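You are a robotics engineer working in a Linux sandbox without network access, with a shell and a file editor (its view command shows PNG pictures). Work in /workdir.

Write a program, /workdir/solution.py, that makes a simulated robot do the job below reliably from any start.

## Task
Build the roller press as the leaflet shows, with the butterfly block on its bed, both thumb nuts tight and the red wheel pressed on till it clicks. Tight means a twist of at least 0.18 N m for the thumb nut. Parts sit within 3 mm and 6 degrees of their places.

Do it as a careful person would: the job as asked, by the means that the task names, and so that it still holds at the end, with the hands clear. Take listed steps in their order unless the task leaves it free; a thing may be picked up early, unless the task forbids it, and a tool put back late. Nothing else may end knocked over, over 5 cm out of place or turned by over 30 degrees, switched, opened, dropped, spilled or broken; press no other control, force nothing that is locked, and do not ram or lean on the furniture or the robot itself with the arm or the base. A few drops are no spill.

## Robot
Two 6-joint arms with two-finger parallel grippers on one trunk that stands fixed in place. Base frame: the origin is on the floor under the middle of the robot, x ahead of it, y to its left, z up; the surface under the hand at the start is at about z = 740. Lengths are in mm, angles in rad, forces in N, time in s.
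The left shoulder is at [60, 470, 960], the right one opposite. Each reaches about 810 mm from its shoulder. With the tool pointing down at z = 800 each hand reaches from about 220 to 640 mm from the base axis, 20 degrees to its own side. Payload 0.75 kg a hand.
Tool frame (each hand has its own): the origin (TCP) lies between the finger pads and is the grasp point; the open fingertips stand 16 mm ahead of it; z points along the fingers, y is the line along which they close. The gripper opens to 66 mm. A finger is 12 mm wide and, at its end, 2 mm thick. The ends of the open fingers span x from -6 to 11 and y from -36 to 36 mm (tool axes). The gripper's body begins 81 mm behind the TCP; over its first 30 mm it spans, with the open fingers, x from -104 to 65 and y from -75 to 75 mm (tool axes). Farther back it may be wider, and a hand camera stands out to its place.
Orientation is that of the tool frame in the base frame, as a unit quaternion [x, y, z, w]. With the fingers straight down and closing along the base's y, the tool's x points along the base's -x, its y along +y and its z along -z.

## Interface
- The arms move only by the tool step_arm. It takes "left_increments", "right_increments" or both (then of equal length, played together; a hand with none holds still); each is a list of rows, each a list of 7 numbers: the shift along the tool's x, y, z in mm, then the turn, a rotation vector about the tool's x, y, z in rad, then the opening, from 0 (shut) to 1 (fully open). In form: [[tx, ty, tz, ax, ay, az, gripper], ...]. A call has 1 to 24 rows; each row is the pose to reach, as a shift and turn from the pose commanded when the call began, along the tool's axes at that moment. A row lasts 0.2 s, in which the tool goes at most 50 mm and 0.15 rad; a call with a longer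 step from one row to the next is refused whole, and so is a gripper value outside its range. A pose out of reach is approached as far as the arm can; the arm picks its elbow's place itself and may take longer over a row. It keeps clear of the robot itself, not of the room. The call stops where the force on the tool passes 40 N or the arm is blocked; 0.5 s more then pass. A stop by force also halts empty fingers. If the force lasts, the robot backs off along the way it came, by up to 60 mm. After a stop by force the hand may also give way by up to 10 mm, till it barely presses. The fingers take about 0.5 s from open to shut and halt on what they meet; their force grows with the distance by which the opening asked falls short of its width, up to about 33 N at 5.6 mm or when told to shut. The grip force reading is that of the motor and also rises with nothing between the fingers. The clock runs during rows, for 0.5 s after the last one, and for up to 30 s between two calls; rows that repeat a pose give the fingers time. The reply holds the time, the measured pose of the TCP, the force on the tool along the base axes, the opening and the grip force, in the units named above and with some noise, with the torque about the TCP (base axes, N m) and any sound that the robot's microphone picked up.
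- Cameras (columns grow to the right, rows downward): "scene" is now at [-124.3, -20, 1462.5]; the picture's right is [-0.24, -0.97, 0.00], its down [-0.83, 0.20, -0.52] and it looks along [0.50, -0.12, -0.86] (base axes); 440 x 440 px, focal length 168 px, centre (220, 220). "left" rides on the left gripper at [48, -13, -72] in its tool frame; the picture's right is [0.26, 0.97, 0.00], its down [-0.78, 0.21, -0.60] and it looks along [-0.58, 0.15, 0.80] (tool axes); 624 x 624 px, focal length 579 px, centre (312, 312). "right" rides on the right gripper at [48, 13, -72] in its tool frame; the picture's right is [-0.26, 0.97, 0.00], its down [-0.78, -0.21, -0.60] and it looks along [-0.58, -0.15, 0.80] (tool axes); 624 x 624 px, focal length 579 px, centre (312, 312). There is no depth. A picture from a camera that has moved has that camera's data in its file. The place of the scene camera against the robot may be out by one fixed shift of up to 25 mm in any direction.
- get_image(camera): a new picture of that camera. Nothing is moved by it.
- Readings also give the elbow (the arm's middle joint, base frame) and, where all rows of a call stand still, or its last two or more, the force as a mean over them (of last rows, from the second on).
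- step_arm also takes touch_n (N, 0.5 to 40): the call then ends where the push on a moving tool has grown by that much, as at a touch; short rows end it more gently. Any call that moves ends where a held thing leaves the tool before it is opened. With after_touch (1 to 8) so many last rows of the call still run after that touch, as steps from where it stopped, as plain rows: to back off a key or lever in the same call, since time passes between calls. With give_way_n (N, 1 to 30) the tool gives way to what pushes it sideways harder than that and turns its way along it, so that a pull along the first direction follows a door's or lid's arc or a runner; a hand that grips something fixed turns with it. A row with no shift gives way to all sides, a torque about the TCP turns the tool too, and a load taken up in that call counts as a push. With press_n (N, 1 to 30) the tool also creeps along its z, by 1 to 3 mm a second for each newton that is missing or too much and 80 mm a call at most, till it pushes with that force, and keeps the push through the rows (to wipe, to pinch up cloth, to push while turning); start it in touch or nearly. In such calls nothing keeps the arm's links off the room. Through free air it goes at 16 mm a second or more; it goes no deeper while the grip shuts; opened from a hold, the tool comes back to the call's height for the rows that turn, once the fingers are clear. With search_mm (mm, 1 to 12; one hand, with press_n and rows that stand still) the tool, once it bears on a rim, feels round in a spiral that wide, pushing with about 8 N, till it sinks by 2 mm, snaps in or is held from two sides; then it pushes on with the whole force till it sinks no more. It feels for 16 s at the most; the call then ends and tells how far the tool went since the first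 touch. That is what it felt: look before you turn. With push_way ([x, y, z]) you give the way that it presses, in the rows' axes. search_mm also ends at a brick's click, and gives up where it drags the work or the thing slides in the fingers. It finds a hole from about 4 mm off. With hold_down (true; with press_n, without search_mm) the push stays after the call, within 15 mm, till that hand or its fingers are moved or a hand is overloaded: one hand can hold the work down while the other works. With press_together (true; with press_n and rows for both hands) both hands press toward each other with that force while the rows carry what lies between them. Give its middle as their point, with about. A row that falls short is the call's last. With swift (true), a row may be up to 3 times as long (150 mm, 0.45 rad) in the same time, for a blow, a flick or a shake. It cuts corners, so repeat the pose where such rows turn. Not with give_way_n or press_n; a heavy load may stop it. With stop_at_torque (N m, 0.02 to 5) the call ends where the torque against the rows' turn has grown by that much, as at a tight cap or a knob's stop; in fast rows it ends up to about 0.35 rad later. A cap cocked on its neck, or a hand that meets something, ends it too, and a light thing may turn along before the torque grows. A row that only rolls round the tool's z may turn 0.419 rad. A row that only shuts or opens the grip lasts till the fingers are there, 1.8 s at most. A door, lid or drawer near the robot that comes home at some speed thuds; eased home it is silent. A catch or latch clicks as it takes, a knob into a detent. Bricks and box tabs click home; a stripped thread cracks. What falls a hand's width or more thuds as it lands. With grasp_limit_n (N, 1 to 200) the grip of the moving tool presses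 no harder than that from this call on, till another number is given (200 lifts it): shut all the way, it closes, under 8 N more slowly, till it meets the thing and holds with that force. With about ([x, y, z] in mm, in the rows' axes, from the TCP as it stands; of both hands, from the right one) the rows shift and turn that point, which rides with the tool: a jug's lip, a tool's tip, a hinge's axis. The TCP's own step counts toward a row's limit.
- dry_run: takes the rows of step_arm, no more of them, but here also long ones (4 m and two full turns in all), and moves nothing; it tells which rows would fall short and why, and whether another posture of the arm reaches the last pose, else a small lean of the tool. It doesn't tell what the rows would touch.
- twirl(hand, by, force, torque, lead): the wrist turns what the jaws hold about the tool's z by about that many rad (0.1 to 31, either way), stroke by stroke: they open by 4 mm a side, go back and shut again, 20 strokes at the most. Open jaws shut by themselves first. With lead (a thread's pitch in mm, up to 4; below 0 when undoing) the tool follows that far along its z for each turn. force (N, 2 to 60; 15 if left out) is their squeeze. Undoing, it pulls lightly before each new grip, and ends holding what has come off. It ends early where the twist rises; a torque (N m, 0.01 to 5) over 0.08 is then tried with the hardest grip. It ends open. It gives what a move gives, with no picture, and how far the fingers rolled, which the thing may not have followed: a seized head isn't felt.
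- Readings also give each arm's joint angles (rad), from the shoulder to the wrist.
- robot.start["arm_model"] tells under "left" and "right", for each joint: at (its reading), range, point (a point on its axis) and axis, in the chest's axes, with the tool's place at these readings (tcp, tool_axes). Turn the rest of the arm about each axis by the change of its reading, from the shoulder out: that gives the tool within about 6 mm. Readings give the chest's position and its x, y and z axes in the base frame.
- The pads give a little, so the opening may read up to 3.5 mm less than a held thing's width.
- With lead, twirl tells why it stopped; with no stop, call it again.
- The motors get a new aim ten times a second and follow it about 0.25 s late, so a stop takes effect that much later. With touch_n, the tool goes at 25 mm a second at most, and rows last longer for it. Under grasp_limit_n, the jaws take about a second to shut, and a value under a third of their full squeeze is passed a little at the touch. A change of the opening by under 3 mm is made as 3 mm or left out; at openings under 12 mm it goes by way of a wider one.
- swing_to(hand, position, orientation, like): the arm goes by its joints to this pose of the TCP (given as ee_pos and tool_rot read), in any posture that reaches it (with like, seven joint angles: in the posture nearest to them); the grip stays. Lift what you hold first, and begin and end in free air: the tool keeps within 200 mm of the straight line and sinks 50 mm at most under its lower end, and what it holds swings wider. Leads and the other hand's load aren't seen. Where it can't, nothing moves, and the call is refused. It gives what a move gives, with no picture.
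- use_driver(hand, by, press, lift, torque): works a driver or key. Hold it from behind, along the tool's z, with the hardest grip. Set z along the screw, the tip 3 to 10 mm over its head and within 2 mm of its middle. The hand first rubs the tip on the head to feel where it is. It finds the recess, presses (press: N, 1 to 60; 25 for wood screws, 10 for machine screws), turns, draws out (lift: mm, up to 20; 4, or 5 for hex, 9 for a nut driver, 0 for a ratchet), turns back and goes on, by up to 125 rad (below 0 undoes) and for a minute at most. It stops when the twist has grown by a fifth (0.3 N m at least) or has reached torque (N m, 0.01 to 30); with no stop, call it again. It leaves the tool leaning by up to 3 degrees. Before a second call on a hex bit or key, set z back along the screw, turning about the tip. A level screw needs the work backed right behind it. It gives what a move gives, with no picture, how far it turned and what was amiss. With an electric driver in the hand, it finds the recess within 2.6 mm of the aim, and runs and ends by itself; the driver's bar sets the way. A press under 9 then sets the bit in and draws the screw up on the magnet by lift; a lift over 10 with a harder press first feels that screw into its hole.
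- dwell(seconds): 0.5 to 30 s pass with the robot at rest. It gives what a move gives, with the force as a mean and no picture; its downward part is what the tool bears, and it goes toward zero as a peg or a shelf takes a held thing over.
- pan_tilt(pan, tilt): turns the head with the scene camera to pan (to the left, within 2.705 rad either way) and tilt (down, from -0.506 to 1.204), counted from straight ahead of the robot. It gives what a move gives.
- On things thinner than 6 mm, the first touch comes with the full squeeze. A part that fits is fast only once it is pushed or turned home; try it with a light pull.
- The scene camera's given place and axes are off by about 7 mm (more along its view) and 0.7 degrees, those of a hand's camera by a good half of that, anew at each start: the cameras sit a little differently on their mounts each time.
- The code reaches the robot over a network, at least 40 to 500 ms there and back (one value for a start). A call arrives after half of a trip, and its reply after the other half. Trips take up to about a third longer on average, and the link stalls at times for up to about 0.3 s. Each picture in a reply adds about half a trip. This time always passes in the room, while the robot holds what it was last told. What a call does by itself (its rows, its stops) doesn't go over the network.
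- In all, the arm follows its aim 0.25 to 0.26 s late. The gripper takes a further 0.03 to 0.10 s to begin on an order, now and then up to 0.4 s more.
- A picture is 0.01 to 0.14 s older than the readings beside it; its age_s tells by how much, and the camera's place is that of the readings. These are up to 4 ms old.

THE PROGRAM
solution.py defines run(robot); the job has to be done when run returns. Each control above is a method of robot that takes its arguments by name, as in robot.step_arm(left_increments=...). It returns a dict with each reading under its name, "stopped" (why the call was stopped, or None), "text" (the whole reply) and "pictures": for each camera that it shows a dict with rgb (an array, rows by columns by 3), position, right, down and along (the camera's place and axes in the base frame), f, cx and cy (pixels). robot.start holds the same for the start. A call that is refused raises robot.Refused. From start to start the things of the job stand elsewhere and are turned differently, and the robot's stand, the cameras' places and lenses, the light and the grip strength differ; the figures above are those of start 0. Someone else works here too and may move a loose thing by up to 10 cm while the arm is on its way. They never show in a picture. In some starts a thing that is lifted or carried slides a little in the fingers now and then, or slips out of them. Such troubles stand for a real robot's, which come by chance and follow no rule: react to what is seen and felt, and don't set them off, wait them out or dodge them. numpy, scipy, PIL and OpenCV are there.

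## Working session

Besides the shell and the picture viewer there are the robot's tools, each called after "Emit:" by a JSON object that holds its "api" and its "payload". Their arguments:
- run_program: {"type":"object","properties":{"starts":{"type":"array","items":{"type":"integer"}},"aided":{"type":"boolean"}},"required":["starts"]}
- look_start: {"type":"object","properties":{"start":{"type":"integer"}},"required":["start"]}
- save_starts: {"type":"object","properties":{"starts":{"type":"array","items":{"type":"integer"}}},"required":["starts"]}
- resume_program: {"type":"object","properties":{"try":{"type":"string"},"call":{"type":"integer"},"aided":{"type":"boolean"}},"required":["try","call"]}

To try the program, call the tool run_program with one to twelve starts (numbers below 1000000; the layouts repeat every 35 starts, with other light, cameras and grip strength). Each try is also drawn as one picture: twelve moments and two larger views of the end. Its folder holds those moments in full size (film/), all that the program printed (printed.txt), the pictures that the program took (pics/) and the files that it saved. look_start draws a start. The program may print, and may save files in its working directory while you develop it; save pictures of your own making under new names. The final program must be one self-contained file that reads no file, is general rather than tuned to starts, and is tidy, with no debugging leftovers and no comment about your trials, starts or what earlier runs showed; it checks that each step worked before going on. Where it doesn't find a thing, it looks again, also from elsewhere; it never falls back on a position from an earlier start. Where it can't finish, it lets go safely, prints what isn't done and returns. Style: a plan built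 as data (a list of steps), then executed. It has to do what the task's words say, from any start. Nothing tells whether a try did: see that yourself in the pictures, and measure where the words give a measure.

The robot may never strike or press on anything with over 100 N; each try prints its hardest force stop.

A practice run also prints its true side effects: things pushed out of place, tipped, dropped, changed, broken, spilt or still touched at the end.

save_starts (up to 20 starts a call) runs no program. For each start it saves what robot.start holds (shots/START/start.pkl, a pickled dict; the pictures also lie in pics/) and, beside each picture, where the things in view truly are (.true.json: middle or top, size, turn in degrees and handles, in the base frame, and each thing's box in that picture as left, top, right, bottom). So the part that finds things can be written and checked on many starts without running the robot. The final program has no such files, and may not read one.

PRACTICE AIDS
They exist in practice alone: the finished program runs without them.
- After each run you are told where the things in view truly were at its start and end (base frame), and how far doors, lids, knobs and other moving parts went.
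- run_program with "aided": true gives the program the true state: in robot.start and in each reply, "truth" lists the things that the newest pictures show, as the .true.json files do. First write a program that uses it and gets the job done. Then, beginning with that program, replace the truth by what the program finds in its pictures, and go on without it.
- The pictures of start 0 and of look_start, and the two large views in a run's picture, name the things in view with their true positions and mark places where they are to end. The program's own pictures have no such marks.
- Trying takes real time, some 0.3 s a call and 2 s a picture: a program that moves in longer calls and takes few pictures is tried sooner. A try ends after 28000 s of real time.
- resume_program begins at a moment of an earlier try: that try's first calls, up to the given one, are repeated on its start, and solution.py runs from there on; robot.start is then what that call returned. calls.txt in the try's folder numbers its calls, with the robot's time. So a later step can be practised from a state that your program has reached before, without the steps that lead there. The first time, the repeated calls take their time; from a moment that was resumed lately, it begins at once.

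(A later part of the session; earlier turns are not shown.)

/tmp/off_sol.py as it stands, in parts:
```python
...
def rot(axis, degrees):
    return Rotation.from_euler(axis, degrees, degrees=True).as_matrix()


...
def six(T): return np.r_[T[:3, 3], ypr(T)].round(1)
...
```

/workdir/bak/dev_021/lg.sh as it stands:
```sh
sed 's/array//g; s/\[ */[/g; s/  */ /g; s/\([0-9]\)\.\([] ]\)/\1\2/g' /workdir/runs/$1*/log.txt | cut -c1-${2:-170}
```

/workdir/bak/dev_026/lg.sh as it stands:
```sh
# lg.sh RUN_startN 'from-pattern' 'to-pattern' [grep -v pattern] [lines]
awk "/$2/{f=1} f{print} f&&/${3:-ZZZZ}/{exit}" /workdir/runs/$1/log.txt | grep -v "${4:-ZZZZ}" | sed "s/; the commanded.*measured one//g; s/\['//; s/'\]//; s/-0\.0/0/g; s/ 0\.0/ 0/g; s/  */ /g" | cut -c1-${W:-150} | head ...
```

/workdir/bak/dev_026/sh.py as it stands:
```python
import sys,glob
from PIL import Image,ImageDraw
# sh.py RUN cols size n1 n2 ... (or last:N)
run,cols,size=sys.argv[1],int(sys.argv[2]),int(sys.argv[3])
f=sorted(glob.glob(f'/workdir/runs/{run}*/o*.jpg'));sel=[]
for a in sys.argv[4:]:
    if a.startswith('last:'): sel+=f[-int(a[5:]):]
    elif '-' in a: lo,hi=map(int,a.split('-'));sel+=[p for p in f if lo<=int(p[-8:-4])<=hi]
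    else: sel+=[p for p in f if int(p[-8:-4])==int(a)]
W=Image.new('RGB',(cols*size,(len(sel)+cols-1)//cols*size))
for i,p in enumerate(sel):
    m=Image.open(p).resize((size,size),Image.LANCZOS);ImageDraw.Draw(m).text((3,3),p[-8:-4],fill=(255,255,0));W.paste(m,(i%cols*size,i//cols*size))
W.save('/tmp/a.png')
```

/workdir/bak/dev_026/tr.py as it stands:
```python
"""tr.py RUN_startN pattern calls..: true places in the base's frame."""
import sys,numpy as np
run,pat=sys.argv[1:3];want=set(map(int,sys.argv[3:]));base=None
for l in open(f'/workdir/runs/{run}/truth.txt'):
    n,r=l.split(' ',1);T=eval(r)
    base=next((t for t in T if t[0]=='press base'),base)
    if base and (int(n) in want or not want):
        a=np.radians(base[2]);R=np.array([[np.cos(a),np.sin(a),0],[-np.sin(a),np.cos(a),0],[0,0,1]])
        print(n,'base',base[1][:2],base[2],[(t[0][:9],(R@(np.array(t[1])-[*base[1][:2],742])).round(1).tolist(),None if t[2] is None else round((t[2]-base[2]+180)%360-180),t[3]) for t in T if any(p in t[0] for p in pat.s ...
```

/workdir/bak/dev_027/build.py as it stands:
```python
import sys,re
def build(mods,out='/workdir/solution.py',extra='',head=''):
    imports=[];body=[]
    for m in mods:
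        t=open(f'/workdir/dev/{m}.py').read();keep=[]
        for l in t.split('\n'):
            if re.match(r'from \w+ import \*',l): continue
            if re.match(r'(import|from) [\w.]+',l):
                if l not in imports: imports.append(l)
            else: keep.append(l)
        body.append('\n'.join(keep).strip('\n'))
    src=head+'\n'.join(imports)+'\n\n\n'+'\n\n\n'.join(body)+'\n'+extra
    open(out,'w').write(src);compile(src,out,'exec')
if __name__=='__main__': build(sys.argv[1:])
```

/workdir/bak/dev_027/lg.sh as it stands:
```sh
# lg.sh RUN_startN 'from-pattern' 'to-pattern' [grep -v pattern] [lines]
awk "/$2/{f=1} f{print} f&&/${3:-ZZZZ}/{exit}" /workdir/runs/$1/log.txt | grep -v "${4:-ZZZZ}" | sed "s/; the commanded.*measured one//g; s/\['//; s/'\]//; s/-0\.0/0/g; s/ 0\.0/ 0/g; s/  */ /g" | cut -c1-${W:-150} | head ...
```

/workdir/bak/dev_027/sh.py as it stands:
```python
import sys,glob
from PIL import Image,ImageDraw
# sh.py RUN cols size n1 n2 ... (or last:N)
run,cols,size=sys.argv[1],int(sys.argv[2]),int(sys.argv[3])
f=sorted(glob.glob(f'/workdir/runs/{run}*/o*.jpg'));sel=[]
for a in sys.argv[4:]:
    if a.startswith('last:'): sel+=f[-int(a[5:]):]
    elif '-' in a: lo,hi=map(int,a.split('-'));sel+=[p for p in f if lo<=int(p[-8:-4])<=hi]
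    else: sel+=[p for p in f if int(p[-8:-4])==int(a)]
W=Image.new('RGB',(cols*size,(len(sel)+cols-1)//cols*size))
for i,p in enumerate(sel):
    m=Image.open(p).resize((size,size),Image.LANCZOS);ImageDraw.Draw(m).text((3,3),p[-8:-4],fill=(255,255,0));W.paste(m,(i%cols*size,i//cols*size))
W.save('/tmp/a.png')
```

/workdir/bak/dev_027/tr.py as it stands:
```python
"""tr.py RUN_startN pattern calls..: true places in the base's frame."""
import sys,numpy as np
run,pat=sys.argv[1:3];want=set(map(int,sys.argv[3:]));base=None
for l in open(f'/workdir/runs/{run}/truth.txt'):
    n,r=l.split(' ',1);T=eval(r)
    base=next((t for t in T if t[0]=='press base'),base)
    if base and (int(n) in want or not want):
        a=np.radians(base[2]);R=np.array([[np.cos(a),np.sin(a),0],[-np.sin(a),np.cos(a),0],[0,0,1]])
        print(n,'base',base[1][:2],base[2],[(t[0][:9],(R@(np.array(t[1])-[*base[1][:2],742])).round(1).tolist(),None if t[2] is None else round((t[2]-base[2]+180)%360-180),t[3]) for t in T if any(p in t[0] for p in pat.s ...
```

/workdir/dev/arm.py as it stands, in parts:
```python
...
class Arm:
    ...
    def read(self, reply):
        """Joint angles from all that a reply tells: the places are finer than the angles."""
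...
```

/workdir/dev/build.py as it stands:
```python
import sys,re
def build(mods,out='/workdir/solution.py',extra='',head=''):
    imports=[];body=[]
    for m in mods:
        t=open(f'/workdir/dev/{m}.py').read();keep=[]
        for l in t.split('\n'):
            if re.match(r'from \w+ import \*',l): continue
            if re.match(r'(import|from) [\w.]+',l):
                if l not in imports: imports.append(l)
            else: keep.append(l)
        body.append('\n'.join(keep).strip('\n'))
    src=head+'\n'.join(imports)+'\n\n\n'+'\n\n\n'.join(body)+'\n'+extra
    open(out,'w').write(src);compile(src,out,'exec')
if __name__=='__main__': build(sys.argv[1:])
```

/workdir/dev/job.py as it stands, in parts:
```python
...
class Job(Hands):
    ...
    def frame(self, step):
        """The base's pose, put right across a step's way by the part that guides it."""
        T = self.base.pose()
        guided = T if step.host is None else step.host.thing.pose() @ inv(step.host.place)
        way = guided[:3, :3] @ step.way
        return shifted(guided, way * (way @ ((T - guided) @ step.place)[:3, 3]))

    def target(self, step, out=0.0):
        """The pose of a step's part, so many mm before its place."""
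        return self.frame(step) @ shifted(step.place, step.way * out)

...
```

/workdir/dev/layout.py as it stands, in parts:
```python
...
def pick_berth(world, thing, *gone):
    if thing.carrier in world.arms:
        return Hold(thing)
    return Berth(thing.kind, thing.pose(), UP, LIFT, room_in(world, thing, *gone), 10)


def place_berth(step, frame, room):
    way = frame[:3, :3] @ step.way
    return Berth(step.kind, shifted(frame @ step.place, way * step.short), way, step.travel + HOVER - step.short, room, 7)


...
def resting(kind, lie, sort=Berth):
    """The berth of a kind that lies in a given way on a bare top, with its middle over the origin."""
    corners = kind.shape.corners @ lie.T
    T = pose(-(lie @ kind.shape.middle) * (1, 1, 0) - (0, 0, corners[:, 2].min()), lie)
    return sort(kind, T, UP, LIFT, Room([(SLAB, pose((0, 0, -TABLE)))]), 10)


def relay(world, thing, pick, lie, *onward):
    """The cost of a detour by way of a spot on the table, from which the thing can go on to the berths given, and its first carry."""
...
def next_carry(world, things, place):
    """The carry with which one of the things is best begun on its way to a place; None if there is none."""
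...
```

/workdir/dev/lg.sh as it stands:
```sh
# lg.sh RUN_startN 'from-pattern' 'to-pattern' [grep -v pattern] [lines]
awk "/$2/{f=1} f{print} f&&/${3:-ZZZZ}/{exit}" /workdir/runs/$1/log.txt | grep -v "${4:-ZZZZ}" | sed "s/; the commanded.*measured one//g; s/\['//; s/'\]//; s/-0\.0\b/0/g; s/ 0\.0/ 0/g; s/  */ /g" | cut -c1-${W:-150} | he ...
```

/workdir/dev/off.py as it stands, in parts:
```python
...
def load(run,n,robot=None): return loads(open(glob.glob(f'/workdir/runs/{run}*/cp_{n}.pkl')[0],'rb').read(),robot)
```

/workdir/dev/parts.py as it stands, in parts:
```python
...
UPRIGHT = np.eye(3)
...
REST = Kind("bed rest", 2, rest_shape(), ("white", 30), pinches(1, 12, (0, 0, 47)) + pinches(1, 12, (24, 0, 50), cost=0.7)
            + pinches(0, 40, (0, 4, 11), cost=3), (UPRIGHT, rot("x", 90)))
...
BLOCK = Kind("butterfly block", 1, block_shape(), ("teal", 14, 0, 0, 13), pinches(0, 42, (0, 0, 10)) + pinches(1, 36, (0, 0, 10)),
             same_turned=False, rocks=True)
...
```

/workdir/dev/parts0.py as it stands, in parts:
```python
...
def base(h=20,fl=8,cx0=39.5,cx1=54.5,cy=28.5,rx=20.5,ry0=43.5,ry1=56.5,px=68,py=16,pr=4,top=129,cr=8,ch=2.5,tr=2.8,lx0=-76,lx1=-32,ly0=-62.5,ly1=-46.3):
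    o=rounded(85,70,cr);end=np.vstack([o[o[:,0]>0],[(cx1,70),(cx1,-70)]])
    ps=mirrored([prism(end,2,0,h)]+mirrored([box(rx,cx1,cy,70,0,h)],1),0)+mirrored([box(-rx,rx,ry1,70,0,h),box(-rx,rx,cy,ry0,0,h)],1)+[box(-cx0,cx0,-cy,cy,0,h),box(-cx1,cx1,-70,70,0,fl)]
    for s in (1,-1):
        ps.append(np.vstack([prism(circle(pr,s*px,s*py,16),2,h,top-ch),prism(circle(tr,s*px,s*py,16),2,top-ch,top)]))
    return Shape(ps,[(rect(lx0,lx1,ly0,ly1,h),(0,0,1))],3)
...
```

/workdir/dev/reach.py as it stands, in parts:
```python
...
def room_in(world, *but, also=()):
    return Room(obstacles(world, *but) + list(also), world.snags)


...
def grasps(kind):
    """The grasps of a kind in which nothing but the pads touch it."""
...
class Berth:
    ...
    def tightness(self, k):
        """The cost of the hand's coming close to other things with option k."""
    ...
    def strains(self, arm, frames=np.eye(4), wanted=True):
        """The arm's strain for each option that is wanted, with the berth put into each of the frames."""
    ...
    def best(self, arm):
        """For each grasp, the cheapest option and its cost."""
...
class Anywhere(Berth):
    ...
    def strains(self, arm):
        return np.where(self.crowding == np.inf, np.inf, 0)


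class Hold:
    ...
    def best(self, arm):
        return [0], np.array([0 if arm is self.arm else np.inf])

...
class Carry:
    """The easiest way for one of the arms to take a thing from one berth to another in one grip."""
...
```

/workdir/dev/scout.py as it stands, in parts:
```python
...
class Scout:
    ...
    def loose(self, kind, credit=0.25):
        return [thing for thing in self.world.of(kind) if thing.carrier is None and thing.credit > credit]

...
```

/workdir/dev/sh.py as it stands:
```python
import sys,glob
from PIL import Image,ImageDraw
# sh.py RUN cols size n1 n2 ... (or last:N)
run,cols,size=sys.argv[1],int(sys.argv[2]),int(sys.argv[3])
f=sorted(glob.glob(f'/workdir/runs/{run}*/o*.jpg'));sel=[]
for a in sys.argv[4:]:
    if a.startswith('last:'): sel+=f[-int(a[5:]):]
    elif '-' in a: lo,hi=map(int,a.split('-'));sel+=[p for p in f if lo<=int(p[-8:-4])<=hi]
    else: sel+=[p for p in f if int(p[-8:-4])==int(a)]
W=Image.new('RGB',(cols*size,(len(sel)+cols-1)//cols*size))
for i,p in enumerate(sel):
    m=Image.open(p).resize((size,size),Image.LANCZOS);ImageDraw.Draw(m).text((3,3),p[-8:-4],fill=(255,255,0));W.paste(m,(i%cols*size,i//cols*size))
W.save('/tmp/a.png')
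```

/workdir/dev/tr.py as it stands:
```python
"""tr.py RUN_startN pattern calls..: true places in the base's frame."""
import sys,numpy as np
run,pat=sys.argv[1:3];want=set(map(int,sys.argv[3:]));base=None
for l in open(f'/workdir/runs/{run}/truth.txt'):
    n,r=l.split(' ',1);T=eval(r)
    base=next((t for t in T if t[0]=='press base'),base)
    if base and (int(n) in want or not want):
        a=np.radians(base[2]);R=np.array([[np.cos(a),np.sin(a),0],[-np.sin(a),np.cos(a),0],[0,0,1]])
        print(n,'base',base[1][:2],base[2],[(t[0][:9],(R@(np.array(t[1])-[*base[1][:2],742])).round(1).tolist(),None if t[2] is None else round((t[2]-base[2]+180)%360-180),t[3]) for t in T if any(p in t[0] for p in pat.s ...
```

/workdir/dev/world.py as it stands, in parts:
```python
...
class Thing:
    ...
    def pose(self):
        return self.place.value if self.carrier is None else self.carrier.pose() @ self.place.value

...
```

```bash
cd /workdir/dev; cat off.py; cat > /tmp/t.py <<'E'
exec(open('off.py').read())
for run,n in (('027_start7',529),('027_start33',505)):
    S=load(run,n); st=S.steps[8]; w=S.world
    print(run,'base',six(S.base.pose()),'bed',six(S.steps[7].thing.pose()), 'target', six(S.target(st)))
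    place=place_berth(st,S.frame(st),room_in(w,None))
    for arm in S.body.arms:
        ks,c=place.best(arm)
        print(arm.name,[(place.grasps[g].width,round(np.degrees(np.arccos(-place.tools[ks[g]][2,2]))),round(c[g]+place.grasps[g].cost,1)) for g in range(len(c)) if c[g]<50])
        print(' strains',[(place.options[k][0].width,round(np.degrees(np.arccos(-place.tools[k][2,2]))),round(s,1),round(place.tightness(k),1)) for k,s in enumerate(place.strains(arm)) if s<30])
    t=S.loose(BLOCK)[0]
    pick=pick_berth(w,t)
    c=Carry(t,pick,place,w.arms); print('direct',c.cost, 'relay', relay(w,t,pick,UPRIGHT,place)[0])
E
python3 - < /tmp/t.py
```

```text
"""Offline: exec the current dev build and load a checkpoint:  exec(open('off.py').read()); S=load('018',125)"""
import glob,os,sys
os.environ["OPENBLAS_NUM_THREADS"]="1"
import build as _b
_b.build('geo belief arm body shape parts sight world reach layout scout hands job x_dev'.split(),out='/tmp/off_sol.py')
exec(compile(open('/tmp/off_sol.py').read(),'/tmp/off_sol.py','exec'))
def load(run,n,robot=None): return loads(open(glob.glob(f'/workdir/runs/{run}*/cp_{n}.pkl')[0],'rb').read(),robot)
027_start7 base [307.3 -32.6 742.    0.    0.   80.9] bed [307.4 -32.9 805.3   0.2   0.1  80.7] target [364.5 -42.2 813.    0.2   0.1  80.7]
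left []
 strains []
right []
 strains []
direct inf relay inf
027_start33 base [307.  -34.2 741.9  -0.    0.  -99.3] bed [306.8 -34.3 804.7  -0.3  -0.4 -99.6] target [249.8 -24.6 812.9  -0.3  -0.4 -99.6]
left []
 strains []
right []
 strains []
direct inf relay inf
```

```bash
cd /workdir/dev; python3 sum.py 027 2 8 20 2>&1 | cut -c1-400; W=190 sh lg.sh 027_start2 'STEP 4' 'ZZZ' 'ZZZ' 60
```

```text
2 FFFr@269
  107:cheek0la+
  141:cheek1lSaa+
  192:beari2la^ch+
  232:beari3l!245F
  252:beari3la+
  289:drive4la+SS!324!327!330!333!336!339 T676
8 r!90r@270
  132:cheek0la+
  172:cheek1lraaaa+
  260:beari2l^ch^cha+
  302:beari3lra+
  361:drive4la+(-1.7 -0.6 0.3)
  405:bed5lra+
  464:bed6lS!480
  481:bed6!481
  482:bed6!482
  483:bed6!483 T870
20 FFr@250
  112:cheek0laa+
  160:cheek1la+
  196:beari2lra+^ch
  258:beari3lra+^ch
  316:drive4la+(1.4 -0.7 0.4)
  357:bed5la+^be!391
  392:bed5r^be
  420:bed6la+
  472:bed7ra+
  512:butte8ra+
  554:top9la+ ?
  599:press10ra+ ?^to
  644:top9r(-1.5 0.7 1.7)
  673:press11r^ch^chaa+S^ch!724
  725:press11!725
  726:press11!726
  727:press11!727 T1157
[289 587] STEP 4 drive roller
[289 587] take left drive roller lean 0 w 30 454.8 272.8 761.2 0 -0.5 -89.9
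[292 596] exam drive roller e63 p99 s60 u1 454.8 273.0 760.9 0 -0.4 -89.8
[294 599] see l drive e61 p96 s69 u5 454.7 273.0 761.0 0 -0.3 -89.8
[297 604] took 29.2 0 -0.2 -0.1 -0.1 -0.4 -0.1
[299 606] see l drive e61 p98 s70 u1 453.5 273.9 781.5 -0.6 0.8 -89.7
[304 621] see l drive e73 p99 s70 u4 off -0.7 0.9 77.6 0.3 0.1 0.1
[308 630] see r base e75 p100 s46 u1 | drive e80 p94 s62 u10 off -1.1 1.1 76.5 0.3 0.1 -0.2
[309 630] see l base e71 p82 s18 u2 | drive e74 p99 s70 u1 off -0.7 0.9 76.3 0.2 0 0
[309 630] attend eyes 2 q -1.1 0.8 0.9 0 1.4 -2.7
[310 633] bring 71 off 0.4 0.1 68.1 0 0 0 F 2.2 -2.3 0.6 w 29.2
[311 633] see r base e75 p100 s43 u0 | drive e80 p94 s62 u3 off 0.4 0.1 68.2 0 0 -0.1
[312 633] see l base e73 p80 s19 u2 | drive e74 p99 s70 u1 off 0.6 0 68.1 0 0 0
[313 636] adv off -1.3 -0.3 60.8 -0.3 0.5 0.1 F 1.2 -2.7 0.2 w 29.2
[314 636] see r base e74 p100 s41 u0 | drive e82 p85 s55 u0 off -1.2 -0.5 60.5 -0.3 0.8 -0.3
[315 636] see l base e76 p82 s20 u3 | drive e74 p99 s70 u8 off -1.2 -0.6 60.5 -0.1 0.6 0.2
[315 636] ENTERED drive roller 0 0 0
[316 641] bring -0.5 off -4.6 -1.1 12.7 -0.6 1.0 -0.2 F -0.9 1.2 13.1 w 29.2
[317 641] see r base e74 p93 s38 u1 | drive e36 p70 s22 u7 off -4.0 -1.2 12.7 -0.6 1.0 -0.3
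[318 641] SLID 0.17->0.70
[318 641] see l base e78 p82 s10 u7 | drive e70 p92 s67 u0 off -4.5 -0.4 13.4 -1.0 12.2 -0.1
[320 649] bring 3.0 off -3.1 -0.8 11.7 -0.1 0.9 0 F -5.0 10.7 6.4 w 29.2
[321 651] bring -0.5 off -4.4 -1.1 11.9 -0.5 1.1 0.2 F 0.9 -2.8 15.8 w 29.2
[322 651] see r base e71 p94 s34 u0 | drive e31 p70 s19 u3 off -4.4 -1.1 11.9 -0.5 1.1 0.1
[323 651] SLID 0.26->0.74
[323 651] see l base e72 p89 s3 u1 | drive e74 p87 s52 u0 off -5.3 -1.0 13.3 -0.5 12.2 0
[324 655] TROUBLE a pose is out of reach
[325 657] release off -9.3 -3.2 27.1 -1.0 13.0 0 F -4.4 9.4 -1.5 w 29.2
[327 660] TROUBLE a pose is out of reach
[328 661] release [] F -4.2 7.4 -0.3 w 37.4
[330 664] TROUBLE a pose is out of reach
[331 665] release [] F -5.2 8.9 -0.2 w 37.4
[333 668] TROUBLE a pose is out of reach
[333 668] GIVE UP
[334 669] release [] F -2.3 2.4 1.0 w 37.4
[336 672] TROUBLE a pose is out of reach
[337 673] release [] F -3.2 5.2 -1.1 w 37.4
[339 676] TROUBLE a pose is out of reach
```

```bash
cd /workdir/dev; python3 sh.py 027_start2 3 500 314 315 317 318 322 323; python3 tr.py 027_start2 'drive,cheek,bearing,base' 315 318 323 | cut -c1-600
```

```text
315 base [318.0, -33.0] 89.0 [('press bas', [0.0, 0.0, 63.0], 0, 0), ('slotted c', [-47.0, -0.8, 58.0], 0, 0), ('brass bea', [47.0, -0.2, 44.0], -180, 0), ('slotted c', [47.0, -0.2, 58.0], -180, 0), ('brass bea', [-46.0, -0.8, 44.0], -180, 0), ('drive rol', [17.0, -0.7, 108.0], -175, 90)]
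318 base [318.0, -33.0] 89.0 [('press bas', [0.0, 0.0, 63.0], 0, 0), ('slotted c', [-49.0, -0.9, 58.0], 0, 2), ('brass bea', [46.0, -1.2, 44.0], -180, 0), ('slotted c', [47.0, -0.2, 58.0], -180, 0), ('brass bea', [-49.0, -0.9, 44.0], -180, 2), ('drive rol', [13.0, -0.8, 57.0], -177, 102)]
323 base [318.0, -33.0] 89.0 [('press bas', [0.0, 0.0, 63.0], 0, 0), ('slotted c', [-47.0, -0.8, 58.0], 0, 0), ('brass bea', [46.0, -1.2, 44.0], -180, 0), ('slotted c', [47.0, -0.2, 58.0], -180, 0), ('brass bea', [-48.0, -0.8, 44.0], -180, 0), ('drive rol', [13.0, -0.8, 57.0], -176, 102)]
```

View /tmp/a.png

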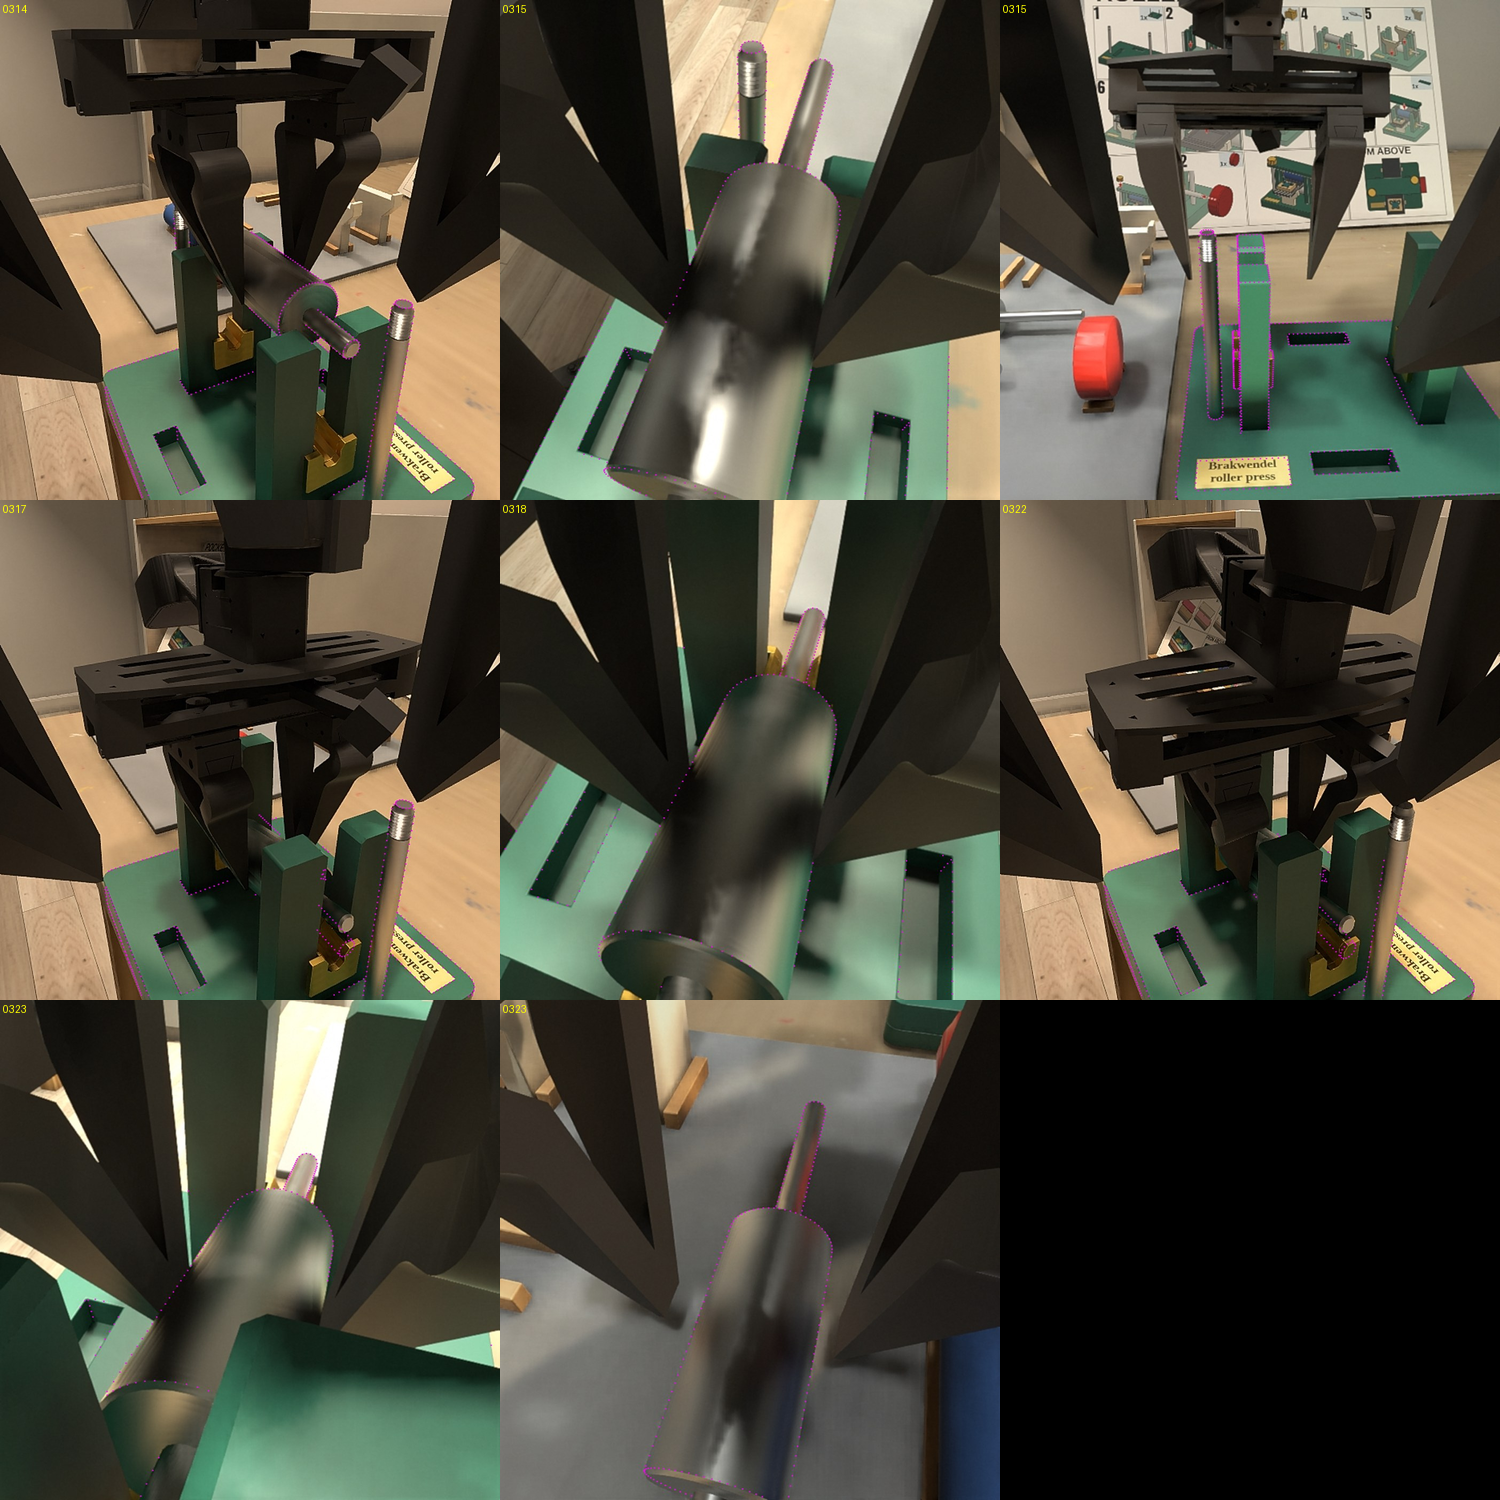

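```bash
cd /workdir/dev; sed -i 's/{run}\*/{run}/' off.py; cat sh.py; W=190 sh lg.sh 027_start8 'SURVEY' 'SITED' 'ZZZ' 40;  W=190 sh lg.sh 027_start8 'STEP 6' 'ZZZ' 'ZZZ' 30
```

```text
import sys,glob
from PIL import Image,ImageDraw
# sh.py RUN cols size n1 n2 ... (or last:N)
run,cols,size=sys.argv[1],int(sys.argv[2]),int(sys.argv[3])
f=sorted(glob.glob(f'/workdir/runs/{run}*/o*.jpg'));sel=[]
for a in sys.argv[4:]:
    if a.startswith('last:'): sel+=f[-int(a[5:]):]
    elif '-' in a: lo,hi=map(int,a.split('-'));sel+=[p for p in f if lo<=int(p[-8:-4])<=hi]
    else: sel+=[p for p in f if int(p[-8:-4])==int(a)]
W=Image.new('RGB',(cols*size,(len(sel)+cols-1)//cols*size))
for i,p in enumerate(sel):
    m=Image.open(p).resize((size,size),Image.LANCZOS);ImageDraw.Draw(m).text((3,3),p[-8:-4],fill=(255,255,0));W.paste(m,(i%cols*size,i//cols*size))
W.save('/tmp/a.png')
[84 174] SURVEY []
[84 174] take right base lean 10 w 13.5 531.4 -39.8 741.9 0 0 157.0
[87 192] exam base e78 p61 s33 u9 531.5 -39.5 741.9 0 0 157.1
[89 194] see r base e88 p79 s19 u2 531.4 -39.5 741.9 0 0 157.0
[90 196] TROUBLE the hand does not get to the base
[91 198] release [] F 1.8 1.4 0.3 w 19.4
[95 203] take right base lean 10 w 13.5 531.4 -39.5 741.9 0 0 157.0
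[100 216] exam base e79 p95 s20 u2 531.4 -39.5 741.9 0 0 157.0
[102 218] see r base e82 p98 s13 u4 531.3 -39.6 741.9 0 0 157.0
[105 223] took 13.5 -0.8 0.1 0.6 0 0.1 0.2
[121 250] release 411.7 -79.3 744.3 -0.8 0.2 152.9 F 3.7 12.1 1.1 w 13.5
[129 263] see r base e87 p97 s100 u2 411.6 -79.3 742.1 0 0 153.3
[132 270] see l base e82 p90 s100 u3 412.3 -79.4 742.1 0 0 153.3
[132 270] SITED 412.4 -79.4 742.1 0 0 153.3 for 408.8 -81.7 741.9 0 0 153.0
[464 810] STEP 6 bed rest
[464 810] take left bed rest lean 54 w 40 678.0 194.0 748.2 -4.4 1.5 93.3
[468 820] exam bed rest e63 p97 s100 u2 674.6 196.6 745.0 -0.1 -0.3 94.9
[470 822] see l bed r e47 p97 s91 u23 674.9 196.5 745.6 -0.3 -0.1 95.2
[472 826] adv -0.4 0.3 -1.1
[474 829] took 39.0 3.4 0.5 0.3 -0.7 0.7 -0.5
[476 831] see l bed r e66 p100 s55 u11 674.6 197.0 764.0 5.3 -0.5 93.2
[480 843] SLID 0.61->0.75
[480 843] see l bed r e75 p99 s53 u1 off 59.8 -78.3 11.1 6.7 -0.2 -153.4
[480 843] TROUBLE the bed rest has slid in the fingers
[481 845] STEP 6 bed rest
[481 845] TROUBLE no way to grip the bed rest
[482 846] STEP 6 bed rest
[482 846] TROUBLE no way to grip the bed rest
[483 848] STEP 6 bed rest
[483 848] TROUBLE no way to grip the bed rest
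[483 848] GIVE UP
[489 861] see l bed r e78 p97 s53 u1 off 55.9 -44.8 18.7 89.3 -0.2 7.0
[490 864] release off 59.2 -43.9 -3.0 90.0 -0.3 6.5 F -3.9 5.1 8.6 w 39.0
[495 870] exam bed rest e74 p100 s100 u0 off 58.2 -43.1 -3.9 89.8 0.2 6.7
```

```bash
cd /workdir/dev; W=190 sh lg.sh 027_start20 'STEP 9' 'ZZZ' 'ZZZ' 130 | grep -v 'attend\|took'
```

```text
[554 912] STEP 9 top roller
[554 912] take left top roller lean 22 w 30 345.4 166.2 761.5 0 -1.5 89.6
[559 927] exam top roller e84 p100 s67 u3 345.3 166.2 761.5 0 -1.6 89.7
[561 930] see l top r e77 p99 s75 u4 345.3 166.2 761.6 0 -1.4 89.7
[563 932] adv 0.9 1.6 -1.0
[567 936] see l top r e73 p100 s69 u1 344.6 167.9 779.8 0.9 -0.3 89.6
[572 950] see l top r e72 p100 s69 u1 off -0.3 -0.8 40.8 0.1 -1.4 0.2
[575 956] see r base e75 p93 s37 u1 | top r e76 p94 s88 u0 off 0.6 -0.6 40.3 0.2 -1.4 0.1
[576 956] see l base e83 p70 s11 u7 | top r e71 p100 s69 u0 off 0.2 -0.4 40.0 0.1 -1.4 0.2
[577 958] bring 33 off -0.9 0.1 32.2 0 0.1 -0.3 F -4.9 9.1 -0.9 w 29.2
[578 958] see r base e76 p93 s36 u1 | top r e78 p94 s91 u1 off -0.9 0.2 32.2 0 0 -0.4
[579 958] see l base e83 p70 s10 u4 | top r e73 p99 s69 u0 off -0.9 0.3 32.2 -0.1 0 -0.3
[580 960] adv off -0.5 -0.9 21.0 -0.2 -0.2 -0.6 F 0.1 0.2 1.4 w 29.2
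[581 960] see r base e78 p92 s36 u0 | top r e71 p93 s82 u0 off -0.2 -0.9 21.3 -0.2 -0.3 -1.2
[582 960] see l base e80 p70 s8 u2 | top r e74 p100 s69 u8 off -0.3 -0.9 21.2 -0.2 -0.2 -0.8
[582 960] ENTERED top roller 0 0 0
[583 963] bring -0.5 off -0.4 1.2 1.3 0.1 -0.1 -0.1 F -1.2 0.4 3.0 w 29.2
[584 963] see r base e78 p94 s35 u0 | top r e71 p94 s66 u1 off 0.3 1.1 1.9 0.1 -0.6 -0.6
[585 963] see l base e83 p70 s6 u2 | top r e75 p100 s69 u10 off -0.3 1.0 1.3 0.2 -0.1 -0.2
[585 963] release off -0.3 1.0 1.3 0.2 -0.1 -0.2 F -1.2 0.4 3.0 w 29.2
[590 970] see r base e77 p93 s36 u0 | top r e70 p94 s81 u3 off -0.4 0.6 1.6 0 -1.5 -0.4
[591 970] see l base e79 p87 s19 u3 | top r e86 p100 s66 u9 off -0.8 0.7 1.1 0 -0.8 -0.2
[591 970] DONE top roller off -0.8 0.7 1.1 0 -0.8 -0.2
[591 970] CHECKPOINT top roller cpu 129
[591 970] CONFIRM bed
[598 984] see l base e81 p81 s55 u0 | bed e68 p95 s58 u0 off -0.5 0.3 -0.9 -0.1 0.1 0.2
[599 984] see r base e80 p84 s46 u3 | bed e54 p99 s54 u12 off -0.8 -0.8 0 0 0.5 0
[599 984] OK bed off -0.8 -0.8 0 0 0.5 0
[599 984] STEP 10 pressure block
[599 984] take right pressure block lean 26 w 21 285.3 -608.0 745.2 -5.6 -0.8 178.1
[601 990] exam pressure block e70 p91 s100 u2 285.7 -608.7 739.3 -0.7 0.1 177.3
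[603 992] see r press e59 p90 s100 u2 285.6 -608.9 739.5 -0.8 0.3 177.1
[608 998] see r press e55 p98 s75 u1 287.5 -611.9 763.2 1.4 -0.4 -2.4
[614 1014] see r press e60 p97 s77 u2 off 0.4 -3.9 40.1 -1.8 0.2 0.1
[618 1023] see l base e79 p87 s39 u1 | cheek e79 p95 s48 u3 | press e81 p99 s53 u8 off 1.6 -4.2 39.2 -2.0 -0.2 0.1
[619 1023] see r base e84 p85 s7 u2 | cheek e55 p100 s26 u4 | press e60 p99 s77 u1 off 1.3 -4.5 39.2 -2.0 -0.2 0
[620 1025] bring 35 off 1.6 -0.7 34.2 -0.3 -0.1 -0.5 F -1.3 -1.4 1.3 w 20.2
[621 1025] see l base e83 p87 s39 u1 | cheek e82 p96 s45 u3 | press e77 p99 s61 u3 off 1.6 -0.6 34.3 -0.3 -0.1 -0.5
[622 1025] see r base e87 p70 s7 u1 | cheek e61 p100 s26 u1 | press e61 p99 s77 u0 off 1.6 -0.5 34.3 -0.3 -0.1 -0.5
[623 1028] adv off -1.4 0.1 24.1 -0.2 0 -0.3 F 0.8 0.9 3.0 w 20.2
[624 1028] see l base e80 p85 s40 u1 | cheek e83 p94 s36 u1 | press e75 p100 s40 u2 off -0.5 0.4 23.6 1.0 0.2 0.2
[625 1028] see r base e87 p100 s5 u1 | cheek e70 p100 s28 u1 | press e73 p95 s69 u2 off -0.6 0.3 23.8 0.5 0.5 0
[625 1028] ENTERED pressure block 0 0 0
[626 1030] bring 8.5 off -0.7 0.1 10.3 0 0.1 0 F -1.2 0.6 1.5 w 20.2
[627 1030] see l base e81 p85 s38 u0 | cheek e87 p89 s32 u0 | press e63 p95 s27 u1 off -0.3 0.2 10.7 -0.2 0.3 -0.4
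[628 1030] see r base e82 p70 s4 u1 | cheek e76 p100 s33 u4 | press e72 p97 s58 u4 off -0.4 -0.1 10.7 0.4 0.4 -0.6
[629 1032] bring 5.5 off -0.1 -0.2 5.7 0 0 -0.3 F -0.8 -0.3 2.0 w 20.2
[630 1032] see l base e81 p86 s38 u0 | cheek e90 p89 s31 u1 | press e62 p93 s20 u2 off 0.3 1.3 5.5 0 0.3 0.6
[631 1032] see r base e86 p70 s4 u1 | cheek e80 p100 s37 u7 | press e72 p93 s53 u3 off -0.4 -0.1 5.8 0.4 -0.1 -0.1
[631 1032] release off -0.4 -0.1 5.8 0.4 -0.1 -0.1 F -0.8 -0.3 2.0 w 20.2
[636 1038] see l base e79 p87 s45 u0 | cheek e84 p98 s44 u0 | press e80 p100 s27 u1 off -0.3 0.4 0.1 0.1 -0.5 0.6
[637 1038] see r base e84 p70 s11 u4 | cheek e76 p100 s39 u10 | press e67 p96 s58 u5 off -0.6 -0.4 0.8 -0.3 -0.2 -0.4
[637 1038] DONE pressure block off -0.6 -0.4 0.8 -0.3 -0.2 -0.4
[637 1038] CHECKPOINT pressure block cpu 136
[637 1038] CONFIRM top roller
[643 1048] SHOVED top roller 0.49->0.85
[643 1048] see l base e76 p74 s57 u2 | top r e85 p96 s47 u1 off -5.8 1.8 0.2 0 0 -0.6
[644 1048] see r base e76 p73 s43 u1 | top r e74 p99 s61 u1 off -6.7 0.6 0.9 0 0 -0.5
[644 1048] STEP 9 top roller
[644 1048] take right top roller lean 0 w 30 311.7 -89.9 828.6 0 0 -92.3
[648 1060] see r top r e87 p98 s48 u3 off -6.8 0.6 0.8 0 -0.1 -0.7
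[650 1062] see r top r e89 p96 s52 u0 off -6.8 0.6 0.9 0 -0.2 -0.7
[658 1076] see l base e76 p85 s54 u2 | top r e82 p91 s49 u0 off -6.8 1.7 1.2 0.4 0.6 -0.7
[659 1076] see r base none | top r e84 p91 s48 u4 off -6.9 1.7 1.3 0.4 0.2 -0.8
[660 1078] bring -0.5 off -1.8 0.4 1.3 0.5 0.4 0.1 F 5.1 6.7 -1.4 w 29.2
[661 1078] see l base e77 p86 s54 u0 | top r e84 p91 s44 u0 off -2.0 0.6 1.4 0.5 0.9 0.2
[662 1078] see r base none | top r e70 p97 s72 u3 off -1.8 0.6 1.2 0.5 1.1 0.1
[664 1080] bring 3.0 off -0.5 0.2 1.2 0 0.1 -0.1 F -4.5 -6.0 0.3 w 29.2
[665 1081] bring -0.5 off -1.0 0.3 0.9 0.2 0.1 0 F -2.1 -3.0 6.1 w 29.2
[666 1081] see l base e77 p87 s54 u0 | top r e85 p89 s45 u0 off -1.2 0.5 1.4 0.2 0 0.1
[667 1081] see r base none | top r e70 p97 s70 u0 off -1.1 0.5 1.4 0.2 0.1 0
[667 1081] release off -1.1 0.5 1.4 0.2 0.1 0 F -2.1 -3.0 6.1 w 29.2
[672 1088] see l base e76 p86 s57 u0 | top r e84 p89 s65 u2 off -1.7 0.5 1.8 0.1 0.9 0.1
[673 1088] see r base e73 p100 s11 u5 | top r e82 p99 s59 u1 off -1.5 0.7 1.7 0.3 0.8 0
[673 1088] DONE top roller off -1.5 0.7 1.7 0.3 0.8 0
[673 1088] CHECKPOINT top roller cpu 139
[673 1088] OK top roller off -1.5 0.7 1.7 0.3 0.8 0
[673 1088] STEP 11 pressure block
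[673 1088] take right pressure block lean 20 w 21 375.9 -519.0 745.7 0 -0.1 71.9
[676 1095] exam pressure block e77 p84 s100 u3 375.9 -519.0 745.7 0 -0.2 71.7
[678 1097] see r press e73 p86 s100 u3 375.9 -519.1 745.5 0 0 71.6
[683 1103] see r press e72 p89 s93 u1 377.4 -520.9 768.6 0.3 -0.5 -108.6
[690 1120] see r press e64 p73 s93 u1 off -0.2 -0.6 41.6 0 0.7 0.6
[694 1128] see l base e76 p84 s44 u3 | cheek e83 p100 s71 u3 | press e69 p98 s89 u2 off -1.3 0.5 41.9 0.3 0.8 0.7
[695 1128] see r base e77 p90 s24 u6 | cheek e85 p100 s50 u30 | press e71 p79 s93 u1 off -1.2 0.9 41.8 -0.1 1.3 0.9
[696 1130] bring 35 off 2.3 -0.3 32.1 -0.2 -0.3 -0.1 F -1.9 -1.9 1.4 w 20.2
[697 1130] see l base e76 p85 s44 u2 | cheek e77 p100 s61 u4 | press e78 p99 s92 u3 off 2.4 -0.2 32.1 -0.2 -0.4 -0.1
[698 1130] see r base e78 p82 s24 u4 | cheek e85 p100 s32 u14 | press e58 p81 s93 u0 off 2.4 -0.5 32.2 -0.2 -0.2 -0.1
[699 1132] bring 33 off -1.0 0.8 32.6 0.1 0.1 -0.1 F -6.2 -8.7 -0.6 w 20.2
[700 1132] see l base e75 p86 s44 u1 | cheek e81 p100 s65 u4 | press e75 p99 s91 u4 off -1.1 0.9 32.6 0.2 0 -0.1
[701 1132] SHOVED cheek 0.47->0.80
[701 1132] see r base e77 p86 s24 u1 | cheek e80 p100 s50 u1 | press e63 p82 s93 u1 off -0.9 1.0 32.6 -1.4 2.0 -0.1
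[702 1135] bring 31.5 off -0.6 -1.1 31.9 -0.2 0 0 F -6.1 -8.1 -0.6 w 20.2
[703 1135] SHOVED cheek 0.37->0.73
[703 1135] see l base e74 p86 s43 u2 | cheek e73 p100 s62 u1 | press e70 p98 s93 u1 off -0.7 0.5 31.8 1.2 -2.3 0
[704 1135] see r base e73 p95 s25 u2 | cheek e71 p100 s31 u7 | press e62 p84 s92 u0 off -0.6 -1.5 31.8 1.8 -2.5 -0.1
[705 1137] adv off -1.7 -0.3 26.6 2.1 -2.1 -0.1 F 1.8 1.2 5.1 w 20.2
[706 1137] see l base e74 p86 s41 u1 | cheek e83 p100 s59 u2 | press e82 p96 s82 u0 off -0.8 -0.5 26.3 3.8 -1.2 -0.8
[707 1137] see r base e66 p93 s24 u6 | cheek e74 p100 s34 u11 | press e53 p84 s72 u4 off -0.7 -0.4 26.4 2.0 -1.2 -0.1
[708 1140] adv off -0.5 0.2 19.8 2.1 -1.6 -0.1 F 0.7 0.4 2.5 w 20.2
[709 1140] see l base e75 p84 s41 u0 | cheek e85 p100 s63 u1 | press e83 p86 s77 u0 off -0.4 1.9 19.7 1.5 -1.3 -0.2
[710 1140] see r base e71 p92 s23 u3 | cheek e67 p100 s35 u8 | press e61 p82 s73 u2 off -0.3 0.3 20.0 2.3 -1.5 -0.3
[710 1140] ENTERED pressure block 0 0 0
[711 1142] bring 8.5 off -0.6 -0.2 9.7 0 0.1 0.1 F 1.3 1.2 2.8 w 20.2
[712 1142] see l base e76 p85 s40 u0 | cheek e84 p98 s69 u8 | press e75 p89 s70 u1 off -0.4 0.2 9.3 3.1 0 -0.4
[713 1142] SLID 0.63->0.79
[713 1142] see r base e81 p90 s24 u1 | cheek e77 p100 s43 u5 | press e81 p78 s48 u0 off -0.3 2.3 -4.5 3.5 0.1 -0.4
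[715 1146] bring 12 off 0.3 0.4 12.0 0.3 0 0.1 F -6.9 -8.6 -0.2 w 20.2
[716 1147] bring 8.5 off 1.4 0.3 7.0 0.1 -0.2 0.1 F -5.3 -6.8 0.4 w 20.2
[717 1147] see l base e76 p85 s40 u0 | cheek e78 p89 s53 u4 | press e32 p84 s67 u5 off 0.4 -0.5 6.9 1.4 -1.2 0
[718 1147] see r base e79 p82 s24 u0 | cheek e71 p86 s46 u16 | press e38 p74 s68 u1 off 0.1 0.5 7.0 0.6 -0.9 -0.1
[718 1147] release off 0.1 0.5 7.0 0.6 -0.9 -0.1 F -5.3 -6.8 0.4 w 20.2
[723 1153] see l base e77 p85 s41 u1 | cheek e85 p97 s65 u1 | press e84 p85 s59 u2 off 0.2 1.2 -0.2 -0.4 0.3 0.3
[724 1153] SHOVED cheek 0.59->0.75
[724 1153] see r base e77 p93 s27 u3 | cheek e75 p100 s59 u2 | press e75 p78 s69 u13 off -1.1 -0.9 0 -4.3 2.9 -0.4
[724 1153] TROUBLE the pressure block does not sit right
[725 1155] STEP 11 pressure block
[725 1155] TROUBLE no way to grip the pressure block
[726 1156] STEP 11 pressure block
[726 1156] TROUBLE no way to grip the pressure block
[727 1157] STEP 11 pressure block
[727 1157] TROUBLE no way to grip the pressure block
```

```bash
cd /workdir/dev; sed -i 's/{run}\*\/o/{run}\/o/' sh.py; python3 sh.py 027_start8 3 500 468 470 476 480 489 495; python3 tr.py 027_start8 'bed rest' 470 476 480 | cut -c1-400; cat > /tmp/t.py <<'E'
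exec(open('off.py').read())
import time
S=load('027_start8',464); st=S.steps[6]; w=S.world
t=S.loose(REST)[0]
t.place.value=pose((330,100,746),rot('z',20)@rot('x',90))
place=place_berth(st,S.frame(st),room_in(w,t))
t0=time.time();c=next_carry(w,[t],place); print(c and (c.cost,six(c.place.T)),time.time()-t0)
for lie in REST.lies:
    b=resting(REST,lie)
    print([(b.options[k][0].width,round(np.degrees(np.arccos(-b.tools[k][2,2]))),k//2,round(b.tightness(k),1)) for k in range(len(b.options)) if b.tightness(k)<9 and b.options[k][0].width>20])
E
python3 - < /tmp/t.py
```

```text
470 base [412.0, -82.0] 153.0 [('bed rest', [-0.8, 50.1, 39.0], 0, 0)]
476 base [412.0, -82.0] 153.0 [('bed rest', [-0.8, 50.1, 39.0], 0, 0)]
480 base [412.0, -82.0] 153.0 [('bed rest', [59.1, -124.8, 50.0], 27, 6), ('bed rest', [-0.8, 50.1, 39.0], 0, 0)]
None 0.6589341163635254
[(40, 40, 61, np.float64(0.0)), (40, 40, 61, np.float64(0.0)), (40, 50, 62, np.float64(0.0)), (40, 50, 62, np.float64(0.0)), (40, 50, 67, np.float64(0.0)), (40, 50, 67, np.float64(0.0)), (40, 50, 68, np.float64(0.0)), (40, 50, 68, np.float64(0.0))]
[(40, 50, 61, np.float64(1.1)), (40, 40, 62, np.float64(1.1)), (40, 30, 63, np.float64(0.9)), (40, 20, 64, np.float64(0.7)), (40, 20, 65, np.float64(0.7)), (40, 30, 66, np.float64(0.9)), (40, 40, 67, np.float64(1.0))]
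```

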